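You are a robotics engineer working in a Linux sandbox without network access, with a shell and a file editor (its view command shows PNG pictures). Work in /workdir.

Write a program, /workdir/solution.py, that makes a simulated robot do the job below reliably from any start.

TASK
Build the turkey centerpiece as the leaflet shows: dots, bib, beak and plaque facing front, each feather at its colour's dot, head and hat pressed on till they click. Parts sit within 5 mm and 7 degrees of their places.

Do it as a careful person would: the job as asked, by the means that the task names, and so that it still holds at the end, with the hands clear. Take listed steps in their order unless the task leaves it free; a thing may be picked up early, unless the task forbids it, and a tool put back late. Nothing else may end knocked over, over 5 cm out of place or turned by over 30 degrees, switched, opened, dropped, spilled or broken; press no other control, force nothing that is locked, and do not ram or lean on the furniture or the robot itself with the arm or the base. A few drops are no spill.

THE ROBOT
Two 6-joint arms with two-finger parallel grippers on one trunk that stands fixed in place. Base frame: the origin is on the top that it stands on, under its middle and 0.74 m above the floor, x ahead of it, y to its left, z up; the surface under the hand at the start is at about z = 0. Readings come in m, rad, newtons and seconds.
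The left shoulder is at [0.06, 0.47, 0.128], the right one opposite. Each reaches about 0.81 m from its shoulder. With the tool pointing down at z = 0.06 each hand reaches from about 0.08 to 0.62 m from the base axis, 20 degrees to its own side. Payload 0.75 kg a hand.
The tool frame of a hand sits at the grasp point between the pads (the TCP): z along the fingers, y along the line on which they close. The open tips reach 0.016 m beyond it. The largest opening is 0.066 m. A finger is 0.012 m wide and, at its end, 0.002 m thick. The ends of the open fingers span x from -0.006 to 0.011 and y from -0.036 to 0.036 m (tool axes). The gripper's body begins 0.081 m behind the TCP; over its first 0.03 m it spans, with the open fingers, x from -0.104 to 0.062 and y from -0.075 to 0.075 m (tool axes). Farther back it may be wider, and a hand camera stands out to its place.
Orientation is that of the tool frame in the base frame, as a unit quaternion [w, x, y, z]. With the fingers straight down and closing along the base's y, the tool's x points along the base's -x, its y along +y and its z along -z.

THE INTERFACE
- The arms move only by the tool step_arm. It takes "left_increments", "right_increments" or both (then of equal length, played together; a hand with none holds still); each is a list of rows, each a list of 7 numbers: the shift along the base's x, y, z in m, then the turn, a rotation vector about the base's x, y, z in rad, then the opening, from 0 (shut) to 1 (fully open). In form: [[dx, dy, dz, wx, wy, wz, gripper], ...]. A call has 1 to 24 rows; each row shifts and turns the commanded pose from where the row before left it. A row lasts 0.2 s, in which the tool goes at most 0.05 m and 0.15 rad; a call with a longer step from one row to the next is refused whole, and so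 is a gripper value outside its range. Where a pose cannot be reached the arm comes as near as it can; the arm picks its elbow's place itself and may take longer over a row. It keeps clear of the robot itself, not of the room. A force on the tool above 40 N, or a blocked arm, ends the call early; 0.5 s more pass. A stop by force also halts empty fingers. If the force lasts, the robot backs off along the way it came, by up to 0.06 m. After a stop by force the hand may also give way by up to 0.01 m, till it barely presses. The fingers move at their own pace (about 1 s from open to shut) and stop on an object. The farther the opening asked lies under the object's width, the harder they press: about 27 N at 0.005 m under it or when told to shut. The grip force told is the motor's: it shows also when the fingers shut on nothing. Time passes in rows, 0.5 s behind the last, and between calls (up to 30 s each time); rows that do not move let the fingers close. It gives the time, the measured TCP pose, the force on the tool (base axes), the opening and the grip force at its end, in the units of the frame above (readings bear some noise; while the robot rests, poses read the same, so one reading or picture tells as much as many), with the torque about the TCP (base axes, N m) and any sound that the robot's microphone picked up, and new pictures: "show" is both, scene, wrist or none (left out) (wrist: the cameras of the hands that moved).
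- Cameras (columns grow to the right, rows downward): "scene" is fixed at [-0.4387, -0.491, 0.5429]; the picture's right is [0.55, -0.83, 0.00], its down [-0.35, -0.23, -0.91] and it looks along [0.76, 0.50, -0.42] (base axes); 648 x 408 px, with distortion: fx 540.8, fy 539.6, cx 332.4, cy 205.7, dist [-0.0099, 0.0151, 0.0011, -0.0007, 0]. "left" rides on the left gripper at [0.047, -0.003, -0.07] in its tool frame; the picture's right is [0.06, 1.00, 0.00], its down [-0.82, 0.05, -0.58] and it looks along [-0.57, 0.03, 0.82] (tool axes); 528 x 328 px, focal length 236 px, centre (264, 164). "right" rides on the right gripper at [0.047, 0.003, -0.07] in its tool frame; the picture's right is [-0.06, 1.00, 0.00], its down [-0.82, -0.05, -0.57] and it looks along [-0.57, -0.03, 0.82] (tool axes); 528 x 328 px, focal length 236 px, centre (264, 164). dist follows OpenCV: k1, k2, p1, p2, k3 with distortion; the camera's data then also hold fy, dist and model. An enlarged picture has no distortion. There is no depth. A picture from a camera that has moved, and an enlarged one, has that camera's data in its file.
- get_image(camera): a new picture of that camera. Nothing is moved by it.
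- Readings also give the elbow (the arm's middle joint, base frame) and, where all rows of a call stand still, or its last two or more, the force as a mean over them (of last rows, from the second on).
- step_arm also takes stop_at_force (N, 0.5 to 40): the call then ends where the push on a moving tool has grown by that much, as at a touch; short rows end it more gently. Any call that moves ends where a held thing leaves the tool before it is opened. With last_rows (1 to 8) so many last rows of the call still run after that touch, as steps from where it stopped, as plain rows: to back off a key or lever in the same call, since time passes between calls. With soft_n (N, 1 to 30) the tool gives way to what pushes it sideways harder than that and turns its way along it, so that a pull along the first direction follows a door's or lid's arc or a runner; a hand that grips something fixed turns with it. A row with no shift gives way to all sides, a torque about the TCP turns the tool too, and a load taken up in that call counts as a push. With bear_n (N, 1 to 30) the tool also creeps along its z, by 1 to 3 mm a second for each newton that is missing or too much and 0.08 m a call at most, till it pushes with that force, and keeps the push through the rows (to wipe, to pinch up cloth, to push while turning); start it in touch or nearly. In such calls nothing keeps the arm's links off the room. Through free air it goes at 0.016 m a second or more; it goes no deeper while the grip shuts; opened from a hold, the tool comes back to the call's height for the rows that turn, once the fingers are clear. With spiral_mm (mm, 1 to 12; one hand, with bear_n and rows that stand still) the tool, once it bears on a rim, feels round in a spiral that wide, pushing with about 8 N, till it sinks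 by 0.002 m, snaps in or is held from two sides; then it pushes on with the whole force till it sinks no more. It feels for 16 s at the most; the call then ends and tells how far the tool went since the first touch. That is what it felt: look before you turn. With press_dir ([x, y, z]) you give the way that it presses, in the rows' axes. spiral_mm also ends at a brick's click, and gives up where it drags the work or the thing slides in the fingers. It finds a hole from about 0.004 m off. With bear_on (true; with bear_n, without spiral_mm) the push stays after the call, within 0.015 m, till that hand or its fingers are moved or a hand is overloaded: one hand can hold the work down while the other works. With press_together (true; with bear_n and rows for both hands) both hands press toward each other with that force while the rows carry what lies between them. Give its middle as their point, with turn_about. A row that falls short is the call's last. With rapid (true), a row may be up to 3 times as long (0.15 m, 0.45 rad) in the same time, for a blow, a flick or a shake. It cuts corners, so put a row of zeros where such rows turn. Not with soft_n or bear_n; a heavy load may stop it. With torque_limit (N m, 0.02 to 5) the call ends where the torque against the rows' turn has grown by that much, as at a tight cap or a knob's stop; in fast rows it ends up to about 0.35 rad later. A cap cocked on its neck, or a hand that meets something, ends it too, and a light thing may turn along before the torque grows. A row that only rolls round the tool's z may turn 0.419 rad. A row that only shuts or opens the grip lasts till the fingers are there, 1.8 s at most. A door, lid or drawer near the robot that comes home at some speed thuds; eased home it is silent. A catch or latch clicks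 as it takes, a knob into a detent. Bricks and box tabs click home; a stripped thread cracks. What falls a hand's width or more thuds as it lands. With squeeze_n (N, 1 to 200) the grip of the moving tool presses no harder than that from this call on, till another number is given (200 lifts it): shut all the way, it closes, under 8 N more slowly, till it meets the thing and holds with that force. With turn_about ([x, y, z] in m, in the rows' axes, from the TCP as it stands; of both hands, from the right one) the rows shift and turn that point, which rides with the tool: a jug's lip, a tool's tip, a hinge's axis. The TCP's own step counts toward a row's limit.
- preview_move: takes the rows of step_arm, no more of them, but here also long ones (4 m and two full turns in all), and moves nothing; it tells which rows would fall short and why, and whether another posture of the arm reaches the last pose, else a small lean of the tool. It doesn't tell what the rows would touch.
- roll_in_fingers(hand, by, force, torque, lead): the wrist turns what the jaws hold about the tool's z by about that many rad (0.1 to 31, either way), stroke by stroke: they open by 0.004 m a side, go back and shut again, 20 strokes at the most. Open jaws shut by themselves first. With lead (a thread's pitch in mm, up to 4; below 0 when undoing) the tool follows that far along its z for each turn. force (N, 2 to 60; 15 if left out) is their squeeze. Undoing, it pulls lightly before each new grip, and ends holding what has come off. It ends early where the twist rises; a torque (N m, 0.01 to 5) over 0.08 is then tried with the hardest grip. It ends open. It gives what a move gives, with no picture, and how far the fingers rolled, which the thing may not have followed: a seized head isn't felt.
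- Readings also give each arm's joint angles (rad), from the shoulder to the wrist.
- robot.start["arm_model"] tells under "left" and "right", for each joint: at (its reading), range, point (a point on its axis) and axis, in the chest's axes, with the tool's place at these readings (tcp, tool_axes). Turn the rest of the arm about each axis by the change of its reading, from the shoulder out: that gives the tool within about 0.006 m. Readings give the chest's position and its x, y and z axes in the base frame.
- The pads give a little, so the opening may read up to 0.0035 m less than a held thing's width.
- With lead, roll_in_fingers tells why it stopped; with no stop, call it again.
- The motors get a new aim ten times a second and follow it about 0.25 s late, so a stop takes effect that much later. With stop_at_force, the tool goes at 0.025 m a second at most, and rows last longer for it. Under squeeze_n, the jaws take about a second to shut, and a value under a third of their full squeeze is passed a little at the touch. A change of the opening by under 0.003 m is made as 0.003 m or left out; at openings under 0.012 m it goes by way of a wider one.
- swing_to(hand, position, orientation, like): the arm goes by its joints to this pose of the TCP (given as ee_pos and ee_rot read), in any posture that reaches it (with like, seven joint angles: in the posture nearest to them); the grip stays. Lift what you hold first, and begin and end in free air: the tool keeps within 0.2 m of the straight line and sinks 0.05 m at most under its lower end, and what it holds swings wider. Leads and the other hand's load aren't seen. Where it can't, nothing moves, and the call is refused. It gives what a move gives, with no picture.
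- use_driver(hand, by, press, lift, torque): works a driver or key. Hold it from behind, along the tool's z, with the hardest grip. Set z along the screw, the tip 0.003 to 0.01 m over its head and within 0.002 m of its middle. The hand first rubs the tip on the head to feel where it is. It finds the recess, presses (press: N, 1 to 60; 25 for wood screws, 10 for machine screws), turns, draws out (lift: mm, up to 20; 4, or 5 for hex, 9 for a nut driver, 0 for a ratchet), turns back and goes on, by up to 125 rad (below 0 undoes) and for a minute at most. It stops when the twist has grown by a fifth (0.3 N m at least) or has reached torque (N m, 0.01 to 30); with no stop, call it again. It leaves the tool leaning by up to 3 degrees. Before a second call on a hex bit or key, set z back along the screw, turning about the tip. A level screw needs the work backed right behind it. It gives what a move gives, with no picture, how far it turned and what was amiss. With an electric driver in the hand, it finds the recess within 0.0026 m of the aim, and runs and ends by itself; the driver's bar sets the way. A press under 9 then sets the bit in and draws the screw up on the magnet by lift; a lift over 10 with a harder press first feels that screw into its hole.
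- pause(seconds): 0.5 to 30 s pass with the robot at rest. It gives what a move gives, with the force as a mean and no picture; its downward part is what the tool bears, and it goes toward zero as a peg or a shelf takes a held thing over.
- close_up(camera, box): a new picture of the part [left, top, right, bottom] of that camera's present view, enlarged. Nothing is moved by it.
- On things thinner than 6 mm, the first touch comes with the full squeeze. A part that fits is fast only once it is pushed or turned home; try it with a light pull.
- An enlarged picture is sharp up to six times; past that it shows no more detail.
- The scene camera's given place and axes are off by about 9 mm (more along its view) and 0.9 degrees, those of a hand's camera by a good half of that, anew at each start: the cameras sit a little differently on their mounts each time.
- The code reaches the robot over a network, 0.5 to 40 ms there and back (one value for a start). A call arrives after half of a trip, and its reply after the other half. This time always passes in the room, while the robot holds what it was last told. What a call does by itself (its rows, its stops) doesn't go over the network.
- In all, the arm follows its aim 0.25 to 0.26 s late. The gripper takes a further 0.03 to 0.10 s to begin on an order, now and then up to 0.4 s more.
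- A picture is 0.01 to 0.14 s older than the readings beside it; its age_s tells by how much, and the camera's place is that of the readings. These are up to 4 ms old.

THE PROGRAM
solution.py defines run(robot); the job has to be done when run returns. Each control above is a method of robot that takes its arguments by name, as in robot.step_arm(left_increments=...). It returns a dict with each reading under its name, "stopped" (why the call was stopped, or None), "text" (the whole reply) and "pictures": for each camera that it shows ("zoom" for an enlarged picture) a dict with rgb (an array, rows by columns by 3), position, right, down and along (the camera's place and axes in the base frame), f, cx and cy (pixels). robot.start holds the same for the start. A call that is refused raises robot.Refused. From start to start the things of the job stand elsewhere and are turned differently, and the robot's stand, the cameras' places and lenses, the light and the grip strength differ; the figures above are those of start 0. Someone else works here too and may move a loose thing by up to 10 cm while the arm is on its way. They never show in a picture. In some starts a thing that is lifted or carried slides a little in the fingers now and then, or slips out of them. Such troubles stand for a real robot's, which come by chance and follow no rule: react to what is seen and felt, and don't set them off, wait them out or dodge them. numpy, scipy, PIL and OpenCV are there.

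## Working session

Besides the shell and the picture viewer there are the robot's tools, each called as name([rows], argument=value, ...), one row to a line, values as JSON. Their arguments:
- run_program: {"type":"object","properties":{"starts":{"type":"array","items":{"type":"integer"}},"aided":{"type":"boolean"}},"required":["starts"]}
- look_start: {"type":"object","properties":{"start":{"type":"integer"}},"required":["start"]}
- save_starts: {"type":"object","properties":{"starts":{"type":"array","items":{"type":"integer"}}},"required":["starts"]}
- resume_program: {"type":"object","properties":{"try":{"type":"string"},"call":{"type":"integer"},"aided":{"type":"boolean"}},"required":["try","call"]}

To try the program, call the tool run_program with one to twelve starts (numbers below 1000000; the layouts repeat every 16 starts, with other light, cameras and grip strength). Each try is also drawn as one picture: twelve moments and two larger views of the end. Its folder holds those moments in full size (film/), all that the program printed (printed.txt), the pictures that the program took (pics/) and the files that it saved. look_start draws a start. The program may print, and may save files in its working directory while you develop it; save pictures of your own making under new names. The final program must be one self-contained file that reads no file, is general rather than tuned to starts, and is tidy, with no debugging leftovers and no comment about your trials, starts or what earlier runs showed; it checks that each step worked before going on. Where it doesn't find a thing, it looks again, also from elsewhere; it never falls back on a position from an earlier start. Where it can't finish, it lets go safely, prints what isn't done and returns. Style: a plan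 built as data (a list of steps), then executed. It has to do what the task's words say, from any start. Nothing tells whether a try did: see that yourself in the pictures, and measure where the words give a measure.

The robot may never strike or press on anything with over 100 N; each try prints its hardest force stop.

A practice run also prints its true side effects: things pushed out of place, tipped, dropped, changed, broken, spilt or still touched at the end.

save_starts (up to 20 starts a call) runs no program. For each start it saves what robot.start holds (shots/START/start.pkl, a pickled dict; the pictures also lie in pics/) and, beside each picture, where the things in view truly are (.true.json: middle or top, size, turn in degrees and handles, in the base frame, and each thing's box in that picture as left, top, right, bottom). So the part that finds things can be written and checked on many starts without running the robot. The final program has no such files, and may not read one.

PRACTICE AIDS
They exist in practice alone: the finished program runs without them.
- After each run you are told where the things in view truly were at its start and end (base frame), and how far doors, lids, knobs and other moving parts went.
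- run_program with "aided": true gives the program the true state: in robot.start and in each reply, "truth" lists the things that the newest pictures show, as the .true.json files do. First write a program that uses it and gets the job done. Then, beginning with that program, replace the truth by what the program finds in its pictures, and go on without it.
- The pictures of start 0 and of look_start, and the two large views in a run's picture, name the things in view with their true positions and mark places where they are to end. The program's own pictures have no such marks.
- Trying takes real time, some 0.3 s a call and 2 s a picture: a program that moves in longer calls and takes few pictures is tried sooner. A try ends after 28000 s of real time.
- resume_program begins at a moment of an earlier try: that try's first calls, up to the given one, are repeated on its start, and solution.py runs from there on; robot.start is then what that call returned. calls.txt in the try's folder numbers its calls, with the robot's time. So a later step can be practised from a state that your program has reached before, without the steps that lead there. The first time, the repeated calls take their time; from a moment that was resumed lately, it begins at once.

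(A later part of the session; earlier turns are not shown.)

```bash
cd /workdir; cat src/10_geometry.py src/20_solids.py src/30_shapes.py
```

```text
import itertools
from dataclasses import dataclass, field
from functools import cached_property, lru_cache

import cv2
import numpy as np
from scipy.optimize import least_squares
from scipy.spatial import ConvexHull
from scipy.spatial.distance import cdist
from scipy.spatial.transform import Rotation

MM = 0.001
DEG = np.pi / 180
EX, EY, EZ = np.eye(3)


# ---------------------------------------------------------------- poses (4 x 4 matrices)

def unit(v):
    return v / np.maximum(np.linalg.norm(v, axis=-1, keepdims=True), 1e-12)


def shift(x=0.0, y=0.0, z=0.0):
    pose = np.eye(4)
    pose[:3, 3] = x, y, z
    return pose


def turn(axis, angle):
    pose = np.eye(4)
    pose[:3, :3] = cv2.Rodrigues(np.asarray(axis, float) * angle)[0]
    return pose


def frame(rotation, origin):
    pose = shift(*origin)
    pose[:3, :3] = rotation
    return pose


def inverse(pose):
    return frame(pose[:3, :3].T, -pose[:3, :3].T @ pose[:3, 3])


def carry(pose, points):
    return np.asarray(points) @ pose[:3, :3].T + pose[:3, 3]


def nudge(pose, step):
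    """The pose shifted by step[:3] and turned about its own origin by step[3:], in outer axes."""
    return frame(cv2.Rodrigues(np.array(step[3:], float))[0] @ pose[:3, :3], pose[:3, 3] + step[:3])


def offset(pose, other):
    """The step that nudges pose into other."""
    spin = Rotation.from_matrix(other[:3, :3] @ pose[:3, :3].T).as_rotvec()
    return np.r_[other[:3, 3] - pose[:3, 3], spin]


def apart(pose, other):
    """Distance and angle between two poses."""
    step = offset(pose, other)
    return np.linalg.norm(step[:3]), np.linalg.norm(step[3:])


def between(pose, other, spacing=2 * MM):
    """Evenly spaced poses from just after pose up to other."""
    step = offset(pose, other)
    count = int(max(np.linalg.norm(step[:3]), 0.15 * np.linalg.norm(step[3:])) / spacing) + 1
    return [nudge(pose, step * k / count) for k in range(1, count + 1)]


def pointing(along, across, origin):
    """The pose whose z runs along one direction and whose y lies nearest to another."""
    z = unit(np.asarray(along, float))
    x = unit(np.cross(across, z))
    return frame(np.c_[x, np.cross(z, x), z], origin)


def bearing(azimuth, elevation):
    return np.array([np.cos(azimuth) * np.cos(elevation), np.sin(azimuth) * np.cos(elevation), np.sin(elevation)])


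def heading(pose):
    return np.arctan2(pose[1, 0], pose[0, 0])


def spread(place, angle, axes=np.eye(3)):
    """Covariance of a step, from standard deviations along and about the given axes."""
    both = np.kron(np.eye(2), axes)
    sigma = np.r_[np.broadcast_to(place, 3), np.broadcast_to(angle, 3)]
    return both @ np.diag(sigma ** 2) @ both.T


def lever(arm):
    """Maps a step about one point to the same step about a point that lies arm away from it."""
    matrix = np.eye(6)
    matrix[:3, 3:] = np.cross(np.eye(3), arm).T
    return matrix


# ---------------------------------------------------------------- shapes made of convex solids

class Solid:
    """A convex piece of one paint."""

    def __init__(self, points, paint, outlined=True):
        self.points, self.paint, self.outlined = np.asarray(points, float), paint, outlined
        self.planes = np.unique(ConvexHull(self.points).equations.round(7), axis=0)
        self.centre = (self.points.max(0) + self.points.min(0)) / 2
        self.radius = np.linalg.norm(self.points - self.centre, axis=1).max()

    def hit(self, eye, rays):
        """Distance along each unit ray at which it enters the solid; infinite where it misses."""
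        depth = np.full(len(rays), np.inf)
        to_centre = self.centre - eye
        near = np.nonzero(to_centre @ to_centre - (rays @ to_centre) ** 2 < self.radius ** 2)[0]
        if len(near):
            slope = rays[near] @ self.planes[:, :3].T
            cut = -(self.planes[:, :3] @ eye + self.planes[:, 3]) / np.where(slope == 0, 1e-12, slope)
            enter = np.where(slope < 0, cut, -np.inf).max(1)
            leave = np.where(slope >= 0, cut, np.inf).min(1)
            depth[near] = np.where((enter < leave) & (enter > 0), enter, np.inf)
        return depth

    def skin(self, spacing):
        """Points all over the surface, about so far apart."""
        found = [self.points]
        for corners in self.points[ConvexHull(self.points).simplices]:
            count = int(1.5 * cdist(corners, corners).max() / spacing) + 1
            shares = [(a, b, count - a - b) for a in range(count + 1) for b in range(count + 1 - a)]
            found.append(np.array(shares) @ corners / count)
        found = np.vstack(found)
        return found[np.unique(np.floor(found / spacing), axis=0, return_index=True)[1]]


@dataclass
class Mark:
    """A closed line on a surface (a hole's rim, a painted patch), anticlockwise seen from outside."""
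    points: np.ndarray
    inner: str
    outer: str
    hole: bool = False
    facing: np.ndarray = field(init=False)

    def __post_init__(self):
        self.facing = unit(np.cross(self.points, np.roll(self.points, -1, 0)).sum(0))


class Shape:
    def __init__(self, solids, marks=(), creases=()):
        """creases: sharp edges as (end, other end, one face's normal, the other's, paint)."""
        self.solids, self.marks, self.creases = list(solids), list(marks), list(creases)
        self.points = np.vstack([solid.points for solid in self.solids])
        self.centre = (self.points.max(0) + self.points.min(0)) / 2
        self.radius = np.linalg.norm(self.points - self.centre, axis=1).max()

    @cached_property
    def skin(self):
        return np.vstack([solid.skin(np.clip(solid.radius / 4, 5 * MM, 18 * MM)) for solid in self.solids])


class Obstacles:
    """The table top and some placed shapes, ready for asking how near points come to them."""

    def __init__(self, things):
        placed = [(solid, pose) for shape, pose in things for solid in shape.solids]
        self.centres = np.array([carry(pose, solid.centre) for solid, pose in placed])
        self.radii = np.array([solid.radius for solid, _ in placed])
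        self.planes = [solid.planes @ inverse(pose) for solid, pose in placed]

    def gap(self, points, enough=40 * MM):
        least = min(enough, points[:, 2].min())
        outside = cdist(self.centres, points) - self.radii[:, None]
        for index in np.nonzero(outside.min(1) < least)[0]:
            near, planes = points[outside[index] < least], self.planes[index]
            if len(near):
                least = min(least, (near @ planes[:, :3].T + planes[:, 3]).max(1).min())
        return least


# The builders below take millimetres and give points in metres.

def box(x, y, z):
    return np.array(list(itertools.product(x, y, z))) * MM


def oblong(half_x, half_y, y=0.0, z=0.0):
    return np.array([[-half_x, y - half_y, z], [half_x, y - half_y, z],
                     [half_x, y + half_y, z], [-half_x, y + half_y, z]]) * MM


def ring(radius, z=0.0, count=24):
    angle = np.arange(count) * 2 * np.pi / count
    return np.c_[radius * np.cos(angle), radius * np.sin(angle), np.full(count, z)] * MM


def lathe(profile, count=24):
    return np.vstack([ring(radius, z, count) for radius, z in profile])


def ellipsoid(centre, radii, count=20):
    angle = np.linspace(0.06, np.pi - 0.06, count // 2 + 2)
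    return lathe(zip(np.sin(angle), np.cos(angle)), count) * radii + np.array(centre) * MM


def slab(outline, half):
    """An outline in the x-z plane, made thick along y."""
    return np.array([[x, y, z] for y in (-half, half) for x, z in outline]) * MM


def slab_creases(outline, half, paint):
    """The rims of both faces of a slab whose outline runs anticlockwise in x, z."""
    found = []
    for (x0, z0), (x1, z1) in zip(outline, np.roll(outline, -1, 0)):
        side = unit(np.array([z1 - z0, 0, x0 - x1]))
        for sign in (-1, 1):
            ends = np.array([[x0, sign * half, z0], [x1, sign * half, z1]]) * MM
            found.append((*ends, side, sign * EY, paint))
    return found


def block(length, width, height, paint):
    """The solid and the creases of a block that stands on the origin."""
    outline = np.array([[length / 2, 0], [length / 2, height], [-length / 2, height], [-length / 2, 0]])
    across = [(np.array([x, -width / 2, z]) * MM, np.array([x, width / 2, z]) * MM,
               np.sign(x) * EX, EZ if z else -EZ, paint) for x, z in outline]
    return Solid(slab(outline, width / 2), paint), slab_creases(outline, width / 2, paint) + across


# ---------------------------------------------------------------- the kit (each part's front is its -y)

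COLOURS = ("purple", "red", "orange", "yellow", "green", "teal", "pink")
HOLDER_SLOTS = [(x * MM, -45 * MM) for x in (-93, -31, 31, 93)] + [(x * MM, 45 * MM) for x in (-62, 0, 62)]


def fan_spoke(colour):
    """The pose on the fan whose z runs from the hub out through that colour's slot."""
    return shift(z=16 * MM) @ turn(EY, (COLOURS.index(colour) - 3) * 20 * DEG)


def plinth_shape():
    solid, creases = block(210, 164, 32, "walnut")
    holes = [oblong(66.5, 10, 56, 32), oblong(20.5, 14.5, -2, 32), oblong(60.5, 6.5, -60, 32)]
    return Shape([solid], [Mark(hole, "walnut", "walnut", True) for hole in holes], creases)


def fan_shape(radius=66, hub=16, half=9.3, slot=(6.8, 4.5), dot=(54.7, 6.1)):
    angle = np.linspace(0, np.pi, 25)
    outline = np.r_[[[radius, 0]], np.c_[radius * np.cos(angle), hub + radius * np.sin(angle)], [[-radius, 0]]]
    marks = []
    for colour in COLOURS:
        spoke = fan_spoke(colour)
        face = spoke @ shift(0, -half * MM, dot[0] * MM) @ turn(EX, 90 * DEG)
        marks += [Mark(carry(spoke, oblong(*slot, 0, radius - 0.2)), "beech", "beech", True),
                  Mark(carry(face, ring(dot[1], 0, 16)), colour, "white")]
    return Shape([Solid(slab(outline, half), "beech")], marks, slab_creases(outline, half, "beech"))


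def feather_shape(colour, side=((7.5, 25), (12.9, 55), (15.6, 85), (14.2, 100.6), (9.2, 113.2), (3.2, 119)),
                  half=4, quill=(6, 4)):
    outline = np.array([*side, *[(-x, z) for x, z in side[::-1]]])
    stem = box((-quill[0], quill[0]), (-quill[1], quill[1]), (0, side[0][1]))
    return Shape([Solid(slab(outline, half), colour), Solid(stem, "quill")], [], slab_creases(outline, half, colour))


def peg(bottom, top):
    return Solid(lathe([(2.5, bottom), (2.5, top - 1), (1.5, top)], 12), "peg")


def body_shape(belly=((16.9, 12), (23.5, 22), (24.9, 34), (24.6, 45), (20.8, 56), (14.8, 67), (9.7, 73)),
               neck=(9.7, 84), wing=(25.4, 38.2, 4.6, 14.9, 20.2), bib=(-21.6, 37.2, 13.9, 4.8, 17.3)):
    foot, creases = block(40, 28, 12.5, "foot")
    solids = [Solid(lathe(belly), "brown"), Solid(lathe([(neck[0], 70), neck]), "brown"), foot, peg(80, 91),
              Solid(ellipsoid((0, *bib[:2]), bib[2:]), "cream")]
    solids += [Solid(ellipsoid((sign * wing[0], 0, wing[1]), wing[2:]), "wing") for sign in (-1, 1)]
    return Shape(solids, [Mark(ring(*neck), "brown", "brown")], creases)


def head_shape(middle=16, radius=19, collar=(6.1, 34.6), top=42.5, beak=(5.2, 28.8, 15.9), eye=(24, 22, 4.2, 2.2)):
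    cone = np.r_[ring(beak[0], 17, 12), ring(0.4, beak[1], 6)]
    solids = [Solid(ellipsoid((0, 0, middle), radius, 32), "face"), Solid(lathe([(collar[0], 30), collar]), "face"),
              peg(34, top), Solid(carry(shift(z=beak[2] * MM) @ turn(EX, 90 * DEG), cone), "beak"),
              Solid(ellipsoid((3, -18, 8.5), (2.5, 2.5, 5), 12), "red", outlined=False)]
    marks = []
    for sign in (-1, 1):
        socket = shift(z=middle * MM) @ turn(EZ, sign * eye[0] * DEG) @ turn(EX, (90 - eye[1]) * DEG)
        marks += [Mark(carry(socket, ring(eye[2], radius - 0.3, 12)), "white", "face"),
                  Mark(carry(socket, ring(eye[3], radius + 0.2, 12)), "black", "white")]
    return Shape(solids, marks)


def hat_shape(brim=(21, 3), band=(13.7, 13.3, 8), crown=(11.7, 26.5)):
    solids = [Solid(lathe([(brim[0], 0), brim], 32), "black"),
              Solid(lathe([(band[0], brim[1]), band[1:]], 32), "gold"),
              Solid(lathe([band[1:], crown], 32), "black")]
    return Shape(solids)


def plaque_shape():
    solid, creases = block(120, 12, 36, "cream")
    return Shape([solid], [], creases)


def holder_shape():
    solid, creases = block(236, 130, 26, "pine")
    return Shape([solid], [], creases)


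def leaflet_shape(front=-96, top=(20, 265), back=97):
    board = np.r_[box((-210, 210), (front, front + 3), (0,)), box((-210, 210), (top[0], top[0] + 3), top[1:])]
    stand = np.r_[box((-205, 205), (front + 10, back), (0,)), box((-205, 205), top[:1], (top[1] - 30,))]
    return Shape([Solid(board, "paper"), Solid(stand, "any", outlined=False)])


# ---------------------------------------------------------------- the robot's own parts

def finger_piece(*levels):
    """Part of the +y finger, from cross-sections (z, least x, most x, inner y, outer y)."""
    return np.vstack([box(level[1:3], level[3:], level[:1]) for level in levels])


TIP_END, TIP_ROOT = (16, -1.6, 8.2, -0.15, 1.4), (-12, -11.5, 14.1, 2.55, 12.7)
FINGER = Shape([Solid(finger_piece(TIP_END, TIP_ROOT), "finger"),
                Solid(finger_piece((-12, -11.7, 14.3, 2.3, 13), (-52, -29, 29, 3, 23), (-81, -22, 22, 3, 23)),
                      "finger", outlined=False)])
PALM = Shape(Solid(box(*span), "finger", outlined=False) for span in (
    ((-24, 24), (-76, 76), (-114, -81)), ((24, 64), (-10, 10), (-92, -66)),
    ((-106, -50), (-28, 28), (-146, -92)), ((-50, 28), (-28, 28), (-200, -114))))
FOREARM = Shape([Solid(box((-25, 25), (-28, 28), (-25, 270)), "finger", outlined=False)])
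UPPER_ARM = Shape([Solid(box((-70, 25), (-32, 32), (120, 330)), "finger", outlined=False)])
ARM_BASE = Shape([Solid(lathe([(112, 0), (112, 12), (75, 80), (60, 165)], 12), "finger", outlined=False)])
POLE = Shape([Solid(lathe([(55, 0), (55, 50), (40, 110)], 12), "finger", outlined=False),
              Solid(np.r_[ring(32, 60, 8), ring(45, 700, 8) - 0.18 * EX], "finger", outlined=False)])


def finger_points(points, opening):
    """Points of one finger, placed on both fingers of a hand that stands so far open."""
    return [(points + EY * opening / 2) * [1, sign, 1] for sign in (1, -1)]


@lru_cache(maxsize=64)
def hand_shape(opening):
    fingers = [Solid(points, solid.paint, solid.outlined)
               for solid in FINGER.solids for points in finger_points(solid.points, opening)]
    return Shape(fingers + PALM.solids)
```

```bash
cd /workdir; cat src/40_vision.py src/42_paints.py
```

```text
# ---------------------------------------------------------------- fitting shapes to pictures

class View:
    """One picture, with its camera's pose and the gains that make its colours neutral."""

    def __init__(self, picture, camera, gains=1.0):
        self.picture, self.camera, self.gains = picture, camera, gains
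        self.focal = picture["f"]
        self.centre = np.array([picture["cx"], picture["cy"]]) - 0.5
        self.size = np.array(picture["rgb"].shape[1::-1])
        self.blurred = {}

    @cached_property
    def rgb(self):
        return self.picture["rgb"].astype(np.float32) * np.float32(self.gains) / 255

    def project(self, points):
        local = (points - self.camera[:3, 3]) @ self.camera[:3, :3]
        depth = np.maximum(local[..., 2:], 0.002)
        return local[..., :2] / depth * self.focal + self.centre, local[..., 2]

    def rays(self, pixels):
        local = np.c_[(pixels - self.centre) / self.focal, np.ones(len(pixels))]
        return unit(local) @ self.camera[:3, :3].T

    def table_points(self, pixels, height):
        rays = self.rays(pixels)
        return self.camera[:3, 3] + rays * (height - self.camera[2, 3]) / np.minimum(rays[:, 2:], -0.001)

    def shows(self, pixels, margin=2):
        return np.all((pixels >= margin) & (pixels <= self.size - 1 - margin), axis=-1)

    def colours(self, pixels, blur=0.6):
        """Colours at an array of pixel places (rows x columns x 2)."""
        blur = round(blur, 1)
        if blur not in self.blurred:
            self.blurred[blur] = cv2.GaussianBlur(self.rgb, (0, 0), blur)
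        return cv2.remap(self.blurred[blur], pixels.astype(np.float32), None, cv2.INTER_LINEAR,
                         borderMode=cv2.BORDER_REPLICATE)


def pixel_grid(view, step):
    return np.stack(np.meshgrid(*(np.arange(step / 2, size, step) for size in view.size)), -1)


def tone(rgb):
    """Brightness and two colour coordinates that shading leaves nearly unchanged."""
    red, green, blue = np.moveaxis(rgb, -1, 0)
    total = red + green + blue + 0.05
    return np.stack([np.log(total / 3), (red - green) / total, (green - blue) / total], -1)


def likeness(tones, paint):
    """How much each tone looks like the paint, from 0 to 1."""
    mean, weights = PAINTS[paint]
    miss = (tones - mean) @ weights
    return 1 / (1 + ((miss * miss).sum(-1) / 12) ** 2)


def trace(view, pixels, things):
    """Depth and solid that each pixel sees among things, a list of (shape, pose)."""
    rays = view.rays(pixels)
    depth, seen = np.full(len(rays), np.inf), np.full(len(rays), None)
    for shape, pose in things:
        eye, local = carry(inverse(pose), view.camera[:3, 3]), rays @ pose[:3, :3]
        for solid in shape.solids:
            here = solid.hit(eye, local)
            nearer = here < depth
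            depth[nearer], seen[nearer] = here[nearer], solid
    return depth, seen


def edge_segments(view, shape, pose):
    """Stretches of edge that face the camera: (end, other end, solid, inner paint, outer paint, hole).
    Walking along one in the picture, its inner side lies to the right."""
    eye = carry(inverse(pose), view.camera[:3, 3])
    found = []
    for solid in shape.solids:
        if solid.outlined:
            pixels, depth = view.project(carry(pose, solid.points))
            loop = cv2.convexHull(pixels.astype(np.float32), returnPoints=False).ravel()
            found += [(solid.points[a], solid.points[b], solid, solid.paint, None, False)
                      for a, b in zip(loop, np.roll(loop, -1)) if min(depth[a], depth[b]) > 0.01]
    for mark in shape.marks:
        if unit(eye - mark.points.mean(0)) @ mark.facing > 0.2:
            found += [(b, a, None, mark.inner, mark.outer, mark.hole)
                      for a, b in zip(mark.points, np.roll(mark.points, -1, 0))]
    for a, b, one, other, paint in shape.creases:
        towards = unit(eye - a)
        if min(towards @ one, towards @ other) > 0.15:
            found.append((a, b, None, paint, paint, False))
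    return found


@dataclass
class Edges:
    """Visible edge points of a shape, with the paints expected on both sides of each."""
    points: np.ndarray
    pixels: np.ndarray
    normals: np.ndarray
    inner: np.ndarray
    outer: np.ndarray
    hole: np.ndarray


def visible_edges(view, shape, pose, others, count=400):
    segments = edge_segments(view, shape, pose)
    if not segments:
        return None
    start, end, solid, inner, outer, hole = (np.array(column) for column in zip(*segments))
    start, end = carry(pose, start), carry(pose, end)
    first, last = view.project(start)[0], view.project(end)[0]
    reach = np.cumsum(np.minimum(np.linalg.norm(last - first, axis=1), 1000))
    along = np.arange(0.5, reach[-1], np.clip(reach[-1] / count, 1.5, 6))
    which = np.searchsorted(reach, along)
    part = (reach[which] - along) / np.diff(reach, prepend=0)[which]
    points = end[which] + part[:, None] * (start - end)[which]
    pixels, depth = view.project(points)
    keep = view.shows(pixels) & (depth > 0.01)
    which, points, pixels = which[keep], points[keep], pixels[keep]
    normals = unit(last - first)[which] @ np.array([[0, -1], [1, 0]])
    things = [(shape, pose), *others]
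    distance = np.linalg.norm(points - view.camera[:3, 3], axis=1)
    depth_in, seen_in = trace(view, pixels - 0.7 * normals, things)
    depth_out, seen_out = trace(view, pixels + 2.0 * normals, things)
    drawn = np.equal(solid[which], None)
    slack = 2 * MM + 10 * distance / view.focal
    keep = np.where(drawn, np.minimum(depth_in, depth_out) > distance - slack,
                    (seen_in == solid[which]) & (depth_out > distance - 0.5 * MM))
    behind = np.array(["any" if seen is None else seen.paint for seen in seen_out], object)
    outer = np.where(drawn, outer[which], behind)
    if keep.sum() < 8:
        return None
    return Edges(points[keep], pixels[keep], normals[keep], inner[which][keep], outer[keep], hole[which][keep])


def edge_evidence(view, edges, across):
    """How much each place across each edge point (offsets in pixels) looks like that edge, 0 to 1."""
    step = across[1] - across[0]
    side = max(1, int(round(2.0 / step)))
    wide = np.r_[across[0] - step * np.arange(side, 0, -1), across, across[-1] + step * np.arange(1, side + 1)]
    places = edges.pixels[:, None] + wide[:, None] * edges.normals[:, None]
    tangent = edges.normals[:, None, ::-1] * [1, -1]
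    rgb = sum(view.colours(places + k * tangent, max(0.6, 0.5 * step)) for k in (-1.2, 0, 1.2)) / 3
    change = np.gradient(np.log(rgb + 0.08), axis=1)[:, side:-side] / min(step, 1.0)
    strength = np.linalg.norm(change, axis=2)
    tones = tone(rgb)
    before, after = tones[:, :-2 * side], tones[:, 2 * side:]
    fits = np.zeros_like(strength)
    for inner, outer in set(zip(edges.inner, edges.outer)):
        rows = (edges.inner == inner) & (edges.outer == outer)
        if outer == inner:
            beyond = 0.6 * likeness(after[rows], inner)
        elif outer == "any":
            beyond = 1 - 0.8 * likeness(after[rows], inner)
        else:
            beyond = 0.15 + 0.85 * likeness(after[rows], outer)
        fits[rows] = likeness(before[rows], inner) * beyond
    fits[edges.hole] *= np.where(change[edges.hole].sum(2) > 0, 1.4, 0.1)
    peak = cv2.dilate(strength, np.ones((1, 2 * side + 1), np.uint8))
    crest = (strength / (peak + 1e-6)) ** 4
    return fits * crest * peak ** 2 / (peak ** 2 + 0.035 ** 2) * view.shows(places[:, side:-side], 1)


def edge_motion(view, edges, pose):
    """How far each edge point moves across its edge, in pixels, per unit of a step of the pose."""
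    axes = view.camera[:3, :3]
    local = (edges.points - view.camera[:3, 3]) @ axes
    outward = np.c_[edges.normals, -(edges.normals * local[:, :2]).sum(1) / local[:, 2]]
    slide = view.focal / local[:, 2:] * outward @ axes.T
    return np.c_[slide, np.cross(edges.points - pose[:3, 3], slide)]


def best_guess(motion, evidence, across, cov, random):
    """Random search for the step that lays most edge points on evidence."""
    rows = np.arange(len(motion))[:: max(1, len(motion) // 200)]
    motion, evidence, step = motion[rows], evidence[rows].astype(np.float32), across[1] - across[0]
    root = np.linalg.cholesky(cov)
    seeds, width = np.zeros((1, 6)), 1.0
    for count, soft in ((4000, 2.0), (2000, 1.4), (1500, 1.0), (1000, 0.7)):
        trials = np.r_[seeds, seeds[random.integers(len(seeds), size=count)] + width * random.normal(size=(count, 6))]
        smooth = cv2.GaussianBlur(evidence, (0, 1), soft) * soft
        smooth[:, [0, -1]] = 0
        index = np.clip(np.rint((trials @ root.T @ motion.T - across[0]) / step), 0, len(across) - 1).astype(int)
        score = smooth[np.arange(len(rows)), index].mean(1) * (1 - 0.006 * (trials ** 2).sum(1))
        seeds, width = trials[np.argsort(-score)[:25]], width * 0.4
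    return root @ seeds[0]


@dataclass
class Fit:
    pose: np.ndarray
    cov: np.ndarray
    support: float = 0.0
    count: int = 0


def fit(view, shape, pose, cov, others=(), rounds=4):
    """The pose near the expected one at which the shape's edges lie on those in the picture.
    Its support is the share of the visible edge that the picture bears out."""
    expected, prior = pose, np.linalg.inv(cov)
    result, reach = Fit(pose, cov), None
    for stage in range(rounds):
        edges = visible_edges(view, shape, pose, others)
        if edges is None:
            return Fit(expected, cov)
        motion = edge_motion(view, edges, pose)
        scale = view.focal / np.linalg.norm(edges.points - view.camera[:3, 3], axis=1).mean()
        noise = np.hypot(0.6, 0.15 * MM * scale)
        if reach is None:
            reach = min(3 * np.sqrt(((motion @ cov) * motion).sum(1)).mean(), 90)
        reach = max(reach, 4 * noise, 4)
        across = np.linspace(-reach, reach, 61 if reach > 15 else 41)
        evidence = edge_evidence(view, edges, across)
        step = np.zeros(6)
        if stage == 0 and reach > 5 * noise:
            step = best_guess(motion, evidence, across, cov, np.random.default_rng(0))
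        drift = offset(expected, pose)
        for width in np.maximum(np.array([0.2, 0.14, 0.1, 0.07, 0.05, 0.05]) * reach, 1.5 * noise):
            near = evidence * np.exp(-0.5 * ((across - (motion @ step)[:, None]) / width) ** 2)
            target = (near ** 2 * across).sum(1) / ((near ** 2).sum(1) + 1e-9)
            weight = near.max(1) * min(1.0, 80 / len(motion)) / max(noise, 0.5 * width) ** 2
            information = prior + (motion.T * weight) @ motion
            step = np.linalg.solve(information, (motion.T * weight) @ target - prior @ drift)
        pose = nudge(pose, step)
        result = Fit(pose, np.linalg.inv(information), float(np.minimum(near.max(1) / 0.4, 1).mean()), len(motion))
        reach *= 0.35
    return result


_c=dict(walnut=(125,82,55),beech=(175,128,75),white=(215,205,190),purple=(105,60,135),red=(170,45,45),orange=(205,120,55),yellow=(200,170,50),green=(80,135,65),teal=(45,130,130),pink=(200,125,150),
 quill=(120,85,50),brown=(125,78,50),foot=(170,100,40),peg=(185,140,85),wing=(85,58,42),cream=(205,192,165),face=(155,98,58),beak=(210,160,55),black=(55,55,53),gold=(150,118,55),pine=(170,135,80),finger=(44,42,39),paper=(160,155,143))
_W=np.linalg.cholesky(np.linalg.inv(np.array([[.16,0,0],[0,.0016,.0008],[0,.0008,.0009]])))
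PAINTS={k:(tone(np.array(v)/255),_W) for k,v in _c.items()}
```

```bash
cd /workdir; cat src/50_arm.py src/60_room.py src/62_calibration.py
```

```text
# ---------------------------------------------------------------- one arm

UPPER_LENGTH, FORE_LENGTH, HAND_LENGTH = 0.30585, 0.3, 0.1997
WIDE_OPEN = 66 * MM
JOINT_LIMITS = np.array([[-2.2, -1.2, 0.25, -2.9, 0.25, -2.95], [2.2, 1.36, 2.6, 2.9, 2.13, 2.95]])
JOINT_SLACK = np.array([3.5, 7, 8, 2.5, 2.5, 3]) * 0.001
JOINT_REACH = np.array([0.5, 0.55, 0.45, 0.2, 0.25, 0.12])
# How far off the readings may be: joint zeros, the arm's base, the camera on its mount.
FLAW_SIZES = np.r_[np.array([0.7, 0.7, 0.7, 2, 2, 2]) * DEG, [3 * MM] * 3, [0.4 * DEG] * 3,
                   [5 * MM] * 3, [0.5 * DEG] * 3]


class Setback(Exception):
    """Something did not go as planned; the step that was under way may be tried afresh."""


def link_poses(joints):
    """Poses of upper arm, forearm and tool, seen from the shoulder."""
    upper = turn(EZ, joints[0]) @ turn(EY, joints[1])
    fore = upper @ shift(z=UPPER_LENGTH) @ turn(EY, joints[2]) @ turn(EZ, joints[3])
    tool = fore @ shift(z=FORE_LENGTH) @ turn(EY, joints[4]) @ turn(EZ, joints[5]) @ shift(z=HAND_LENGTH)
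    return upper, fore, tool


def joint_angles(tool):
    """The elbow-up joint angles for a tool pose seen from the shoulder; a straight elbow if it is too far."""
    wrist = tool[:3, 3] - HAND_LENGTH * tool[:3, 2]
    bend = (wrist @ wrist - UPPER_LENGTH ** 2 - FORE_LENGTH ** 2) / (2 * UPPER_LENGTH * FORE_LENGTH)
    waist, elbow = np.arctan2(wrist[1], wrist[0]), np.arccos(np.clip(bend, -1, 1))
    shoulder = (np.arctan2(np.hypot(*wrist[:2]), wrist[2])
                - np.arctan2(FORE_LENGTH * np.sin(elbow), UPPER_LENGTH + FORE_LENGTH * np.cos(elbow)))
    rest = (turn(EZ, waist) @ turn(EY, shoulder + elbow)).T @ tool
    return np.array([waist, shoulder, elbow, np.arctan2(rest[1, 2], rest[0, 2]),
                     np.arccos(np.clip(rest[2, 2], -1, 1)), np.arctan2(rest[2, 1], -rest[2, 0])])


def leeway(joints):
    """How far the joints are from their limits, and the hand from folding onto the forearm."""
    folding = 2.1 - 0.35 * (abs(joints[5]) - 1.5) - joints[4]
    return min((joints - JOINT_LIMITS[0]).min(), (JOINT_LIMITS[1] - joints).min(), folding)


def travel(joints, other):
    """A rough measure, in metres, of how far the arm moves between two postures."""
    return np.linalg.norm((other - joints) * JOINT_REACH, axis=-1)


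def sweep(joints, other, spacing):
    return np.linspace(joints, other, int(travel(joints, other) / spacing) + 2)[1:]


class Arm:
    def __init__(self, robot, side):
        self.robot, self.side = robot, side
        start = robot.start
        self.shoulder = shift(*np.add(start["chest position"], start["arm_model"][side]["point"][1]))
        self.read(start)
        picture = start["pictures"][side]
        axes = Rotation.from_matrix(np.c_[picture["right"], picture["down"], picture["along"]]).as_matrix()
        self.given_mount = inverse(self.shoulder @ link_poses(self.joints)[2]) @ frame(axes, picture["position"])
        self.set_flaws(np.zeros(len(FLAW_SIZES)))
        self.aim, self.sag = self.joints, np.zeros(6)
        self.grip = self.opening / WIDE_OPEN
        self.gains = None
        self.held = None

    def set_flaws(self, flaws):
        self.flaws, self.zeros = flaws, flaws[:6]
        self.base, self.mount = nudge(self.shoulder, flaws[6:12]), nudge(self.given_mount, flaws[12:])

    def read(self, reply):
        w, x, y, z = reply[f"{self.side}_ee_rot"]
        tool = frame(Rotation.from_quat([x, y, z, w]).as_matrix(), reply[f"{self.side}_ee_pos"])
        self.joints = joint_angles(inverse(self.shoulder) @ tool)
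        self.opening = reply[f"{self.side}_opening"]

    def tool_at(self, joints):
        return self.base @ link_poses(joints + self.zeros)[2]

    @property
    def pose(self):
        return self.tool_at(self.joints)

    def joints_for(self, pose, spare=0.0):
        """The readings at which the tool truly has this pose, or None if it is out of reach."""
        joints = joint_angles(inverse(self.base) @ pose) - self.zeros
        return joints if leeway(joints) > spare else None

    def parts(self, joints=None, opening=None):
        """The arm's hand, forearm and upper arm as (shape, pose)."""
        upper, fore, tool = self.base @ link_poses((self.joints if joints is None else joints) + self.zeros)
        hand = hand_shape(round(self.opening if opening is None else opening, 4))
        return [(hand, tool), (FOREARM, fore), (UPPER_ARM, upper)]

    def send(self, aims, **options):
        """Commands a list of postures as rows of tool steps; returns what was heard on the way."""
        rows, heard = [], ""
        for aim in aims:
            step = offset(link_poses(self.aim)[2], link_poses(aim)[2])
            count = int(max(np.linalg.norm(step[:3]) / 0.048, np.linalg.norm(step[3:]) / 0.145)) + 1
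            rows += [[*map(float, step / count), float(self.grip)]] * count
            self.aim = aim
        for first in range(0, len(rows), 24):
            reply = self.robot.step_arm(**{f"{self.side}_increments": rows[first:first + 24]}, **options)
            self.read(reply)
            heard += reply["text"]
            if reply["stopped"]:
                self.aim, self.sag = self.joints, np.zeros(6)
                raise Setback(f"the {self.side} arm was stopped: {reply['stopped']}")
        return heard

    def follow(self, path, touching=False):
        """Moves through postures. Each joint is led by its slack, which is given back at the end."""
        steps = np.diff([self.joints, *path], axis=0)
        leads = JOINT_SLACK * np.sign(steps) * (abs(steps).sum(0) > 0.0007)
        aims = [self.joints + leads[0]] * (len(path) > 1) + [*(path + leads)] + [path[-1] + leads[-1]] * 2
        heard = self.send(np.array(aims + [path[-1]]) + self.sag)
        if not touching:
            self.sag = self.sag + path[-1] - self.joints
        return heard

    def glide(self, pose, spacing=8 * MM, touching=False):
        """Moves the tool straight to a pose."""
        path = [self.joints_for(stop, -0.04) for stop in between(self.pose, pose, spacing)]
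        if any(joints is None for joints in path):
            raise Setback(f"the {self.side} arm cannot reach that far")
        return self.follow(np.array(path), touching)

    def settle(self, pose, within=1 * MM, tries=5):
        for _ in range(tries):
            distance, angle = apart(self.pose, pose)
            if max(distance, 0.1 * angle) < within:
                break
            self.glide(pose)

    def open_to(self, opening):
        self.grip = min(opening / WIDE_OPEN, 1.0)
        self.send([self.aim] * 3)


# ---------------------------------------------------------------- what is where, and how to get there

TALLEST_THING = 0.27
ROOMY = 18 * MM
TABLE_COLOUR = np.array([0.47, 0.53, 0.57])


class Thing:
    """Something on the table. It may ride on a base: another thing, or the arm that holds it."""

    def __init__(self, name, shape):
        self.name, self.shape = name, shape
        self.base = self.local = None

    @property
    def known(self):
        return self.local is not None and (not isinstance(self.base, Thing) or self.base.known)

    @property
    def pose(self):
        return self.local if self.base is None else self.base.pose @ self.local

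    @property
    def middle(self):
        return carry(self.pose, self.shape.centre)

    def put(self, pose, base=None):
        self.base, self.local = base, pose if base is None else inverse(base.pose) @ pose

    def forget(self):
        self.base = self.local = None


class Room:
    def __init__(self, robot):
        self.robot = robot
        self.arms = [Arm(robot, "left"), Arm(robot, "right")]
        shapes = {"plinth": plinth_shape(), "holder": holder_shape(), "leaflet": leaflet_shape(),
                  "fan": fan_shape(), "plaque": plaque_shape(), "body": body_shape(), "head": head_shape(),
                  "hat": hat_shape(), **{f"{colour} feather": feather_shape(colour) for colour in COLOURS}}
        self.things = {name: Thing(name, shape) for name, shape in shapes.items()}
        self.floor = TALLEST_THING
        self.random = np.random.default_rng(0)

    def other(self, arm):
        return self.arms[1 - self.arms.index(arm)]

    def standing(self, without=()):
        """The robot's fixed parts and the known things, as (shape, pose)."""
        fixed = [(POLE, np.eye(4))] + [(ARM_BASE, shift(*arm.shoulder[:2, 3])) for arm in self.arms]
        return fixed + [(thing.shape, thing.pose) for thing in self.things.values()
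                        if thing.known and thing not in without]

    def scenery(self, without=()):
        return self.standing(without) + self.arms[0].parts() + self.arms[1].parts()

    def gap(self, arm, joints, obstacles, opening, load=None):
        """How near the arm comes to the obstacles in a posture; load is (shape, pose in the tool)."""
        upper, fore, tool = arm.base @ link_poses(joints + arm.zeros)
        hand = [PALM.skin, *finger_points(FINGER.skin, opening)]
        if load is not None:
            hand.append(carry(load[1], load[0].skin))
        points = np.r_[carry(tool, np.vstack(hand)), carry(fore, FOREARM.skin), carry(upper, UPPER_ARM.skin)]
        low = points[:-len(UPPER_ARM.skin), 2].min() - self.floor
        return min(obstacles.gap(points), low)

    def route(self, arm, goal):
        """Postures to pass through on a clear way to the goal, or None."""
        obstacles = Obstacles(self.standing([arm.held]) + self.other(arm).parts())
        load = arm.held and (arm.held.shape, arm.held.local)
        ends = np.array([arm.joints, goal])
        end_gaps = np.array([self.gap(arm, joints, obstacles, arm.opening, load) for joints in ends])
        if end_gaps[1] < 0:
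            return None

        def clear(stops):
            path = np.vstack([sweep(a, b, 12 * MM) for a, b in zip(stops, stops[1:])])
            return all(self.gap(arm, joints, obstacles, arm.opening, load)
                       > min(ROOMY, (end_gaps + 0.15 * travel(ends, joints)).min()) - 1.5 * MM
                       for joints in self.random.permutation(path))

        for boldness in np.linspace(0, 1, 300):
            detour = self.random.normal(size=(2, 6)) * [0.4, 0.4, 0.5, 0.4, 0.5, 0.3] - [0, 0.6, 0, 0, 0, 0]
            vias = ends + detour * np.sqrt(boldness)
            stops = [ends[0], *vias, goal]
            if min(map(leeway, vias)) > min(0, *map(leeway, ends)) - 0.01 and clear(stops):
                return stops
        return None

    def go(self, arm, goal):
        """Takes the arm to a posture through free air; the other arm makes way if it has to."""
        stops = self.route(arm, goal)
        if stops is None:
            self.park(self.other(arm), make_way=False)
            stops = self.route(arm, goal)
        if stops is None:
            raise Setback(f"there is no clear way for the {arm.side} arm")
        self.drive(arm, stops)

    def drive(self, arm, stops):
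        legs = [sweep(a, b, 28 * MM) for a, b in zip(stops, stops[1:]) if travel(a, b) > 0]
        if legs:
            arm.follow(np.vstack(legs))

    def rise(self, arm):
        """Lifts the hand above everything on the table by the shoulder alone."""
        joints = arm.joints
        while arm.tool_at(joints)[2, 3] < TALLEST_THING + 0.05 and joints[1] > JOINT_LIMITS[0, 1]:
            joints = joints - [0, 0.02, 0, 0, 0, 0]
        self.drive(arm, [arm.joints, joints])

    def park(self, arm, make_way=True):
        rest = np.array([0.25 * np.sign(arm.shoulder[1, 3]), -0.2, 1.45, 0, 1.5, 0])
        if make_way:
            self.go(arm, rest)
        else:
            self.drive(arm, self.route(arm, rest) or [])

    def viewpoints(self, arm, target, distances, elevations):
        """Postures in which the arm's camera looks at the target from these distances and elevations."""
        found, to_tool = [], inverse(arm.mount)
        for distance, elevation, azimuth in itertools.product(distances, elevations, range(0, 360, 20)):
            away = bearing(azimuth * DEG, elevation * DEG)
            camera = pointing(-away, EZ, target + distance * away)
            found += [arm.joints_for(camera @ turn(EZ, roll * DEG) @ to_tool, 0.08) for roll in range(0, 360, 45)]
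        return [joints for joints in found if joints is not None]

    def clear_postures(self, arm, postures, also=()):
        """Those of the postures that leave room to all that stands, one by one."""
        obstacles = Obstacles(self.standing() + list(also))
        return (joints for joints in postures if self.gap(arm, joints, obstacles, WIDE_OPEN) > ROOMY)

    def bare_view(self, arm, joints=None):
        """The arm's whole view with no picture in it, for working out what it would show."""
        camera = arm.tool_at(arm.joints if joints is None else joints) @ arm.mount
        return View(self.robot.start["pictures"][arm.side], camera)

    def look(self, arm, points=None, margin=8):
        """A new picture from the arm's camera, enlarged about the points if they are given."""
        whole = self.bare_view(arm)
        if points is None:
            picture = self.robot.get_image(camera=arm.side)["pictures"][arm.side]
        else:
            pixels = np.clip(whole.project(points)[0], 0, whole.size)
            size = np.clip((np.ptp(pixels, axis=0) + 2 * margin) / whole.size, 1 / 5, 1).max() * whole.size
            corner = np.clip((pixels.max(0) + pixels.min(0) - size) / 2, 0, whole.size - size)
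            region = [int(edge) for edge in (*corner, *(corner + size))]
            picture = self.robot.close_up(camera=arm.side, box=region)["pictures"]["zoom"]
        if arm.gains is None:
            arm.gains = self.white_balance(View(picture, whole.camera))
        return View(picture, whole.camera, arm.gains)

    def white_balance(self, view):
        """The gains that give the table top, the bluest thing below the camera, its own colour."""
        pixels = pixel_grid(view, 4).reshape(-1, 2)
        bare = np.isinf(trace(view, pixels, self.scenery())[0]) & on_table(view.table_points(pixels, 0))
        colours = view.colours(pixels[bare][None], 1.5)[0]
        blueness = colours[:, 2] / (colours[:, 0] + 0.05)
        low, high = np.percentile(blueness, [60, 90])
        return TABLE_COLOUR / np.median(colours[(blueness >= low) & (blueness <= high)], axis=0)

    def sight(self, view, thing, cov, pose=None):
        return fit(view, thing.shape, thing.pose if pose is None else pose, cov, self.scenery([thing]))


def on_table(points):
    """Whether points lie over the part of the table that the arms work on."""
    return (points[..., 0] > -0.02) & (points[..., 0] < 0.72) & (abs(points[..., 1]) < 0.66)


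# ---------------------------------------------------------------- learning how the readings err

def sighting(view, found, place, angle):
    """A fitted pose in its camera's frame, and the weights for a miss from it."""
    axes = np.kron(np.eye(2), view.camera[:3, :3].T)
    cov = axes @ found.cov @ axes.T + spread(place, angle)
    return inverse(view.camera) @ found.pose, np.linalg.cholesky(np.linalg.inv(cov)).T


def shaky(view, pose, place, angle):
    """Covariance of a thing's pose as seen by a camera whose own pose is only known so well."""
    arm = lever(pose[:3, 3] - view.camera[:3, 3])
    return arm @ spread(place, angle) @ arm.T


def adjust(room, sightings):
    """Sets both arms' flaws and the plinth's pose so as to explain the sightings best.
    A sighting is (arm, posture, pose seen, weights): of the plinth, or without a posture of the fingers."""
    plinth = room.things["plinth"]
    guess = plinth.pose if plinth.known else np.eye(4)

    def misses(values):
        for arm, flaws in zip(room.arms, values[:-3].reshape(2, -1)):
            arm.set_flaws(flaws * FLAW_SIZES)
        pose = shift(*(guess[:2, 3] + values[-3:-1] * 0.01)) @ turn(EZ, heading(guess) + values[-1] * 0.03)
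        if plinth.known:
            plinth.put(pose)
        rows = [values[:-3], values[-3:] * 0.01]
        for arm, joints, seen, weights in sightings:
            expected = inverse(arm.mount) if joints is None else inverse(arm.tool_at(joints) @ arm.mount) @ pose
            rows.append(weights @ offset(seen, expected))
        return np.concatenate(rows)

    first = np.r_[np.concatenate([arm.flaws / FLAW_SIZES for arm in room.arms]), 0, 0, 0]
    return misses(least_squares(misses, first, loss="soft_l1", f_scale=2.5, ftol=1e-3, diff_step=None).x)


def sight_fingers(room, arm):
    """Sightings of the arm's own fingertips, half shut and wide open."""
    sightings = []
    for opening in (WIDE_OPEN, 26 * MM):
        arm.open_to(opening)
        shape = hand_shape(round(arm.opening, 4))
        view = room.look(arm, carry(arm.pose, shape.solids[0].points[:4] * [[[1, 1, 1]], [[1, -1, 1]]]).reshape(-1, 3), 45)
        found = fit(view, shape, arm.pose, shaky(view, arm.pose, 5 * MM, 0.5 * DEG), rounds=5)
        if found.support > 0.7:
            sightings.append((arm, None, *sighting(view, found, 0.4 * MM, 0.3 * DEG)))
    arm.open_to(WIDE_OPEN)
    return sightings


def varied(postures, first, count):
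    """So many of the postures, as unlike as can be, in an order that makes the way short."""
    postures, chosen = np.array(postures), [first]
    for _ in range(count):
        chosen.append(postures[cdist(postures, chosen).min(1).argmax()])
    for k in range(1, count):
        chosen[k:] = sorted(chosen[k:], key=lambda joints: travel(chosen[k - 1], joints))
    return chosen[1:]


def sight_plinth(room, arm, sightings):
    """Adds sightings of the plinth from many postures of one arm, learning from each."""
    plinth, missed = room.things["plinth"], 0
    postures = room.viewpoints(arm, plinth.middle, (0.4, 0.47), (48, 62, 76))
    postures = room.clear_postures(arm, postures, room.other(arm).parts())
    for count, joints in enumerate(varied(list(postures), arm.joints, 8)):
        room.go(arm, joints)
        rough = count - missed < 3
        view = room.look(arm, carry(plinth.pose, plinth.shape.points), 30 if rough else 12)
        found = room.sight(view, plinth, shaky(view, plinth.pose, 6 * MM, (2.5 if rough else 1.2) * DEG))
        if found.support > 0.7:
            sightings.append((arm, arm.joints, *sighting(view, found, 0.5 * MM, 0.1 * DEG)))
            adjust(room, sightings)
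        else:
            missed += 1
        if missed > 2:
            plinth.forget()
            raise Setback("the plinth is no longer where it was seen")
```

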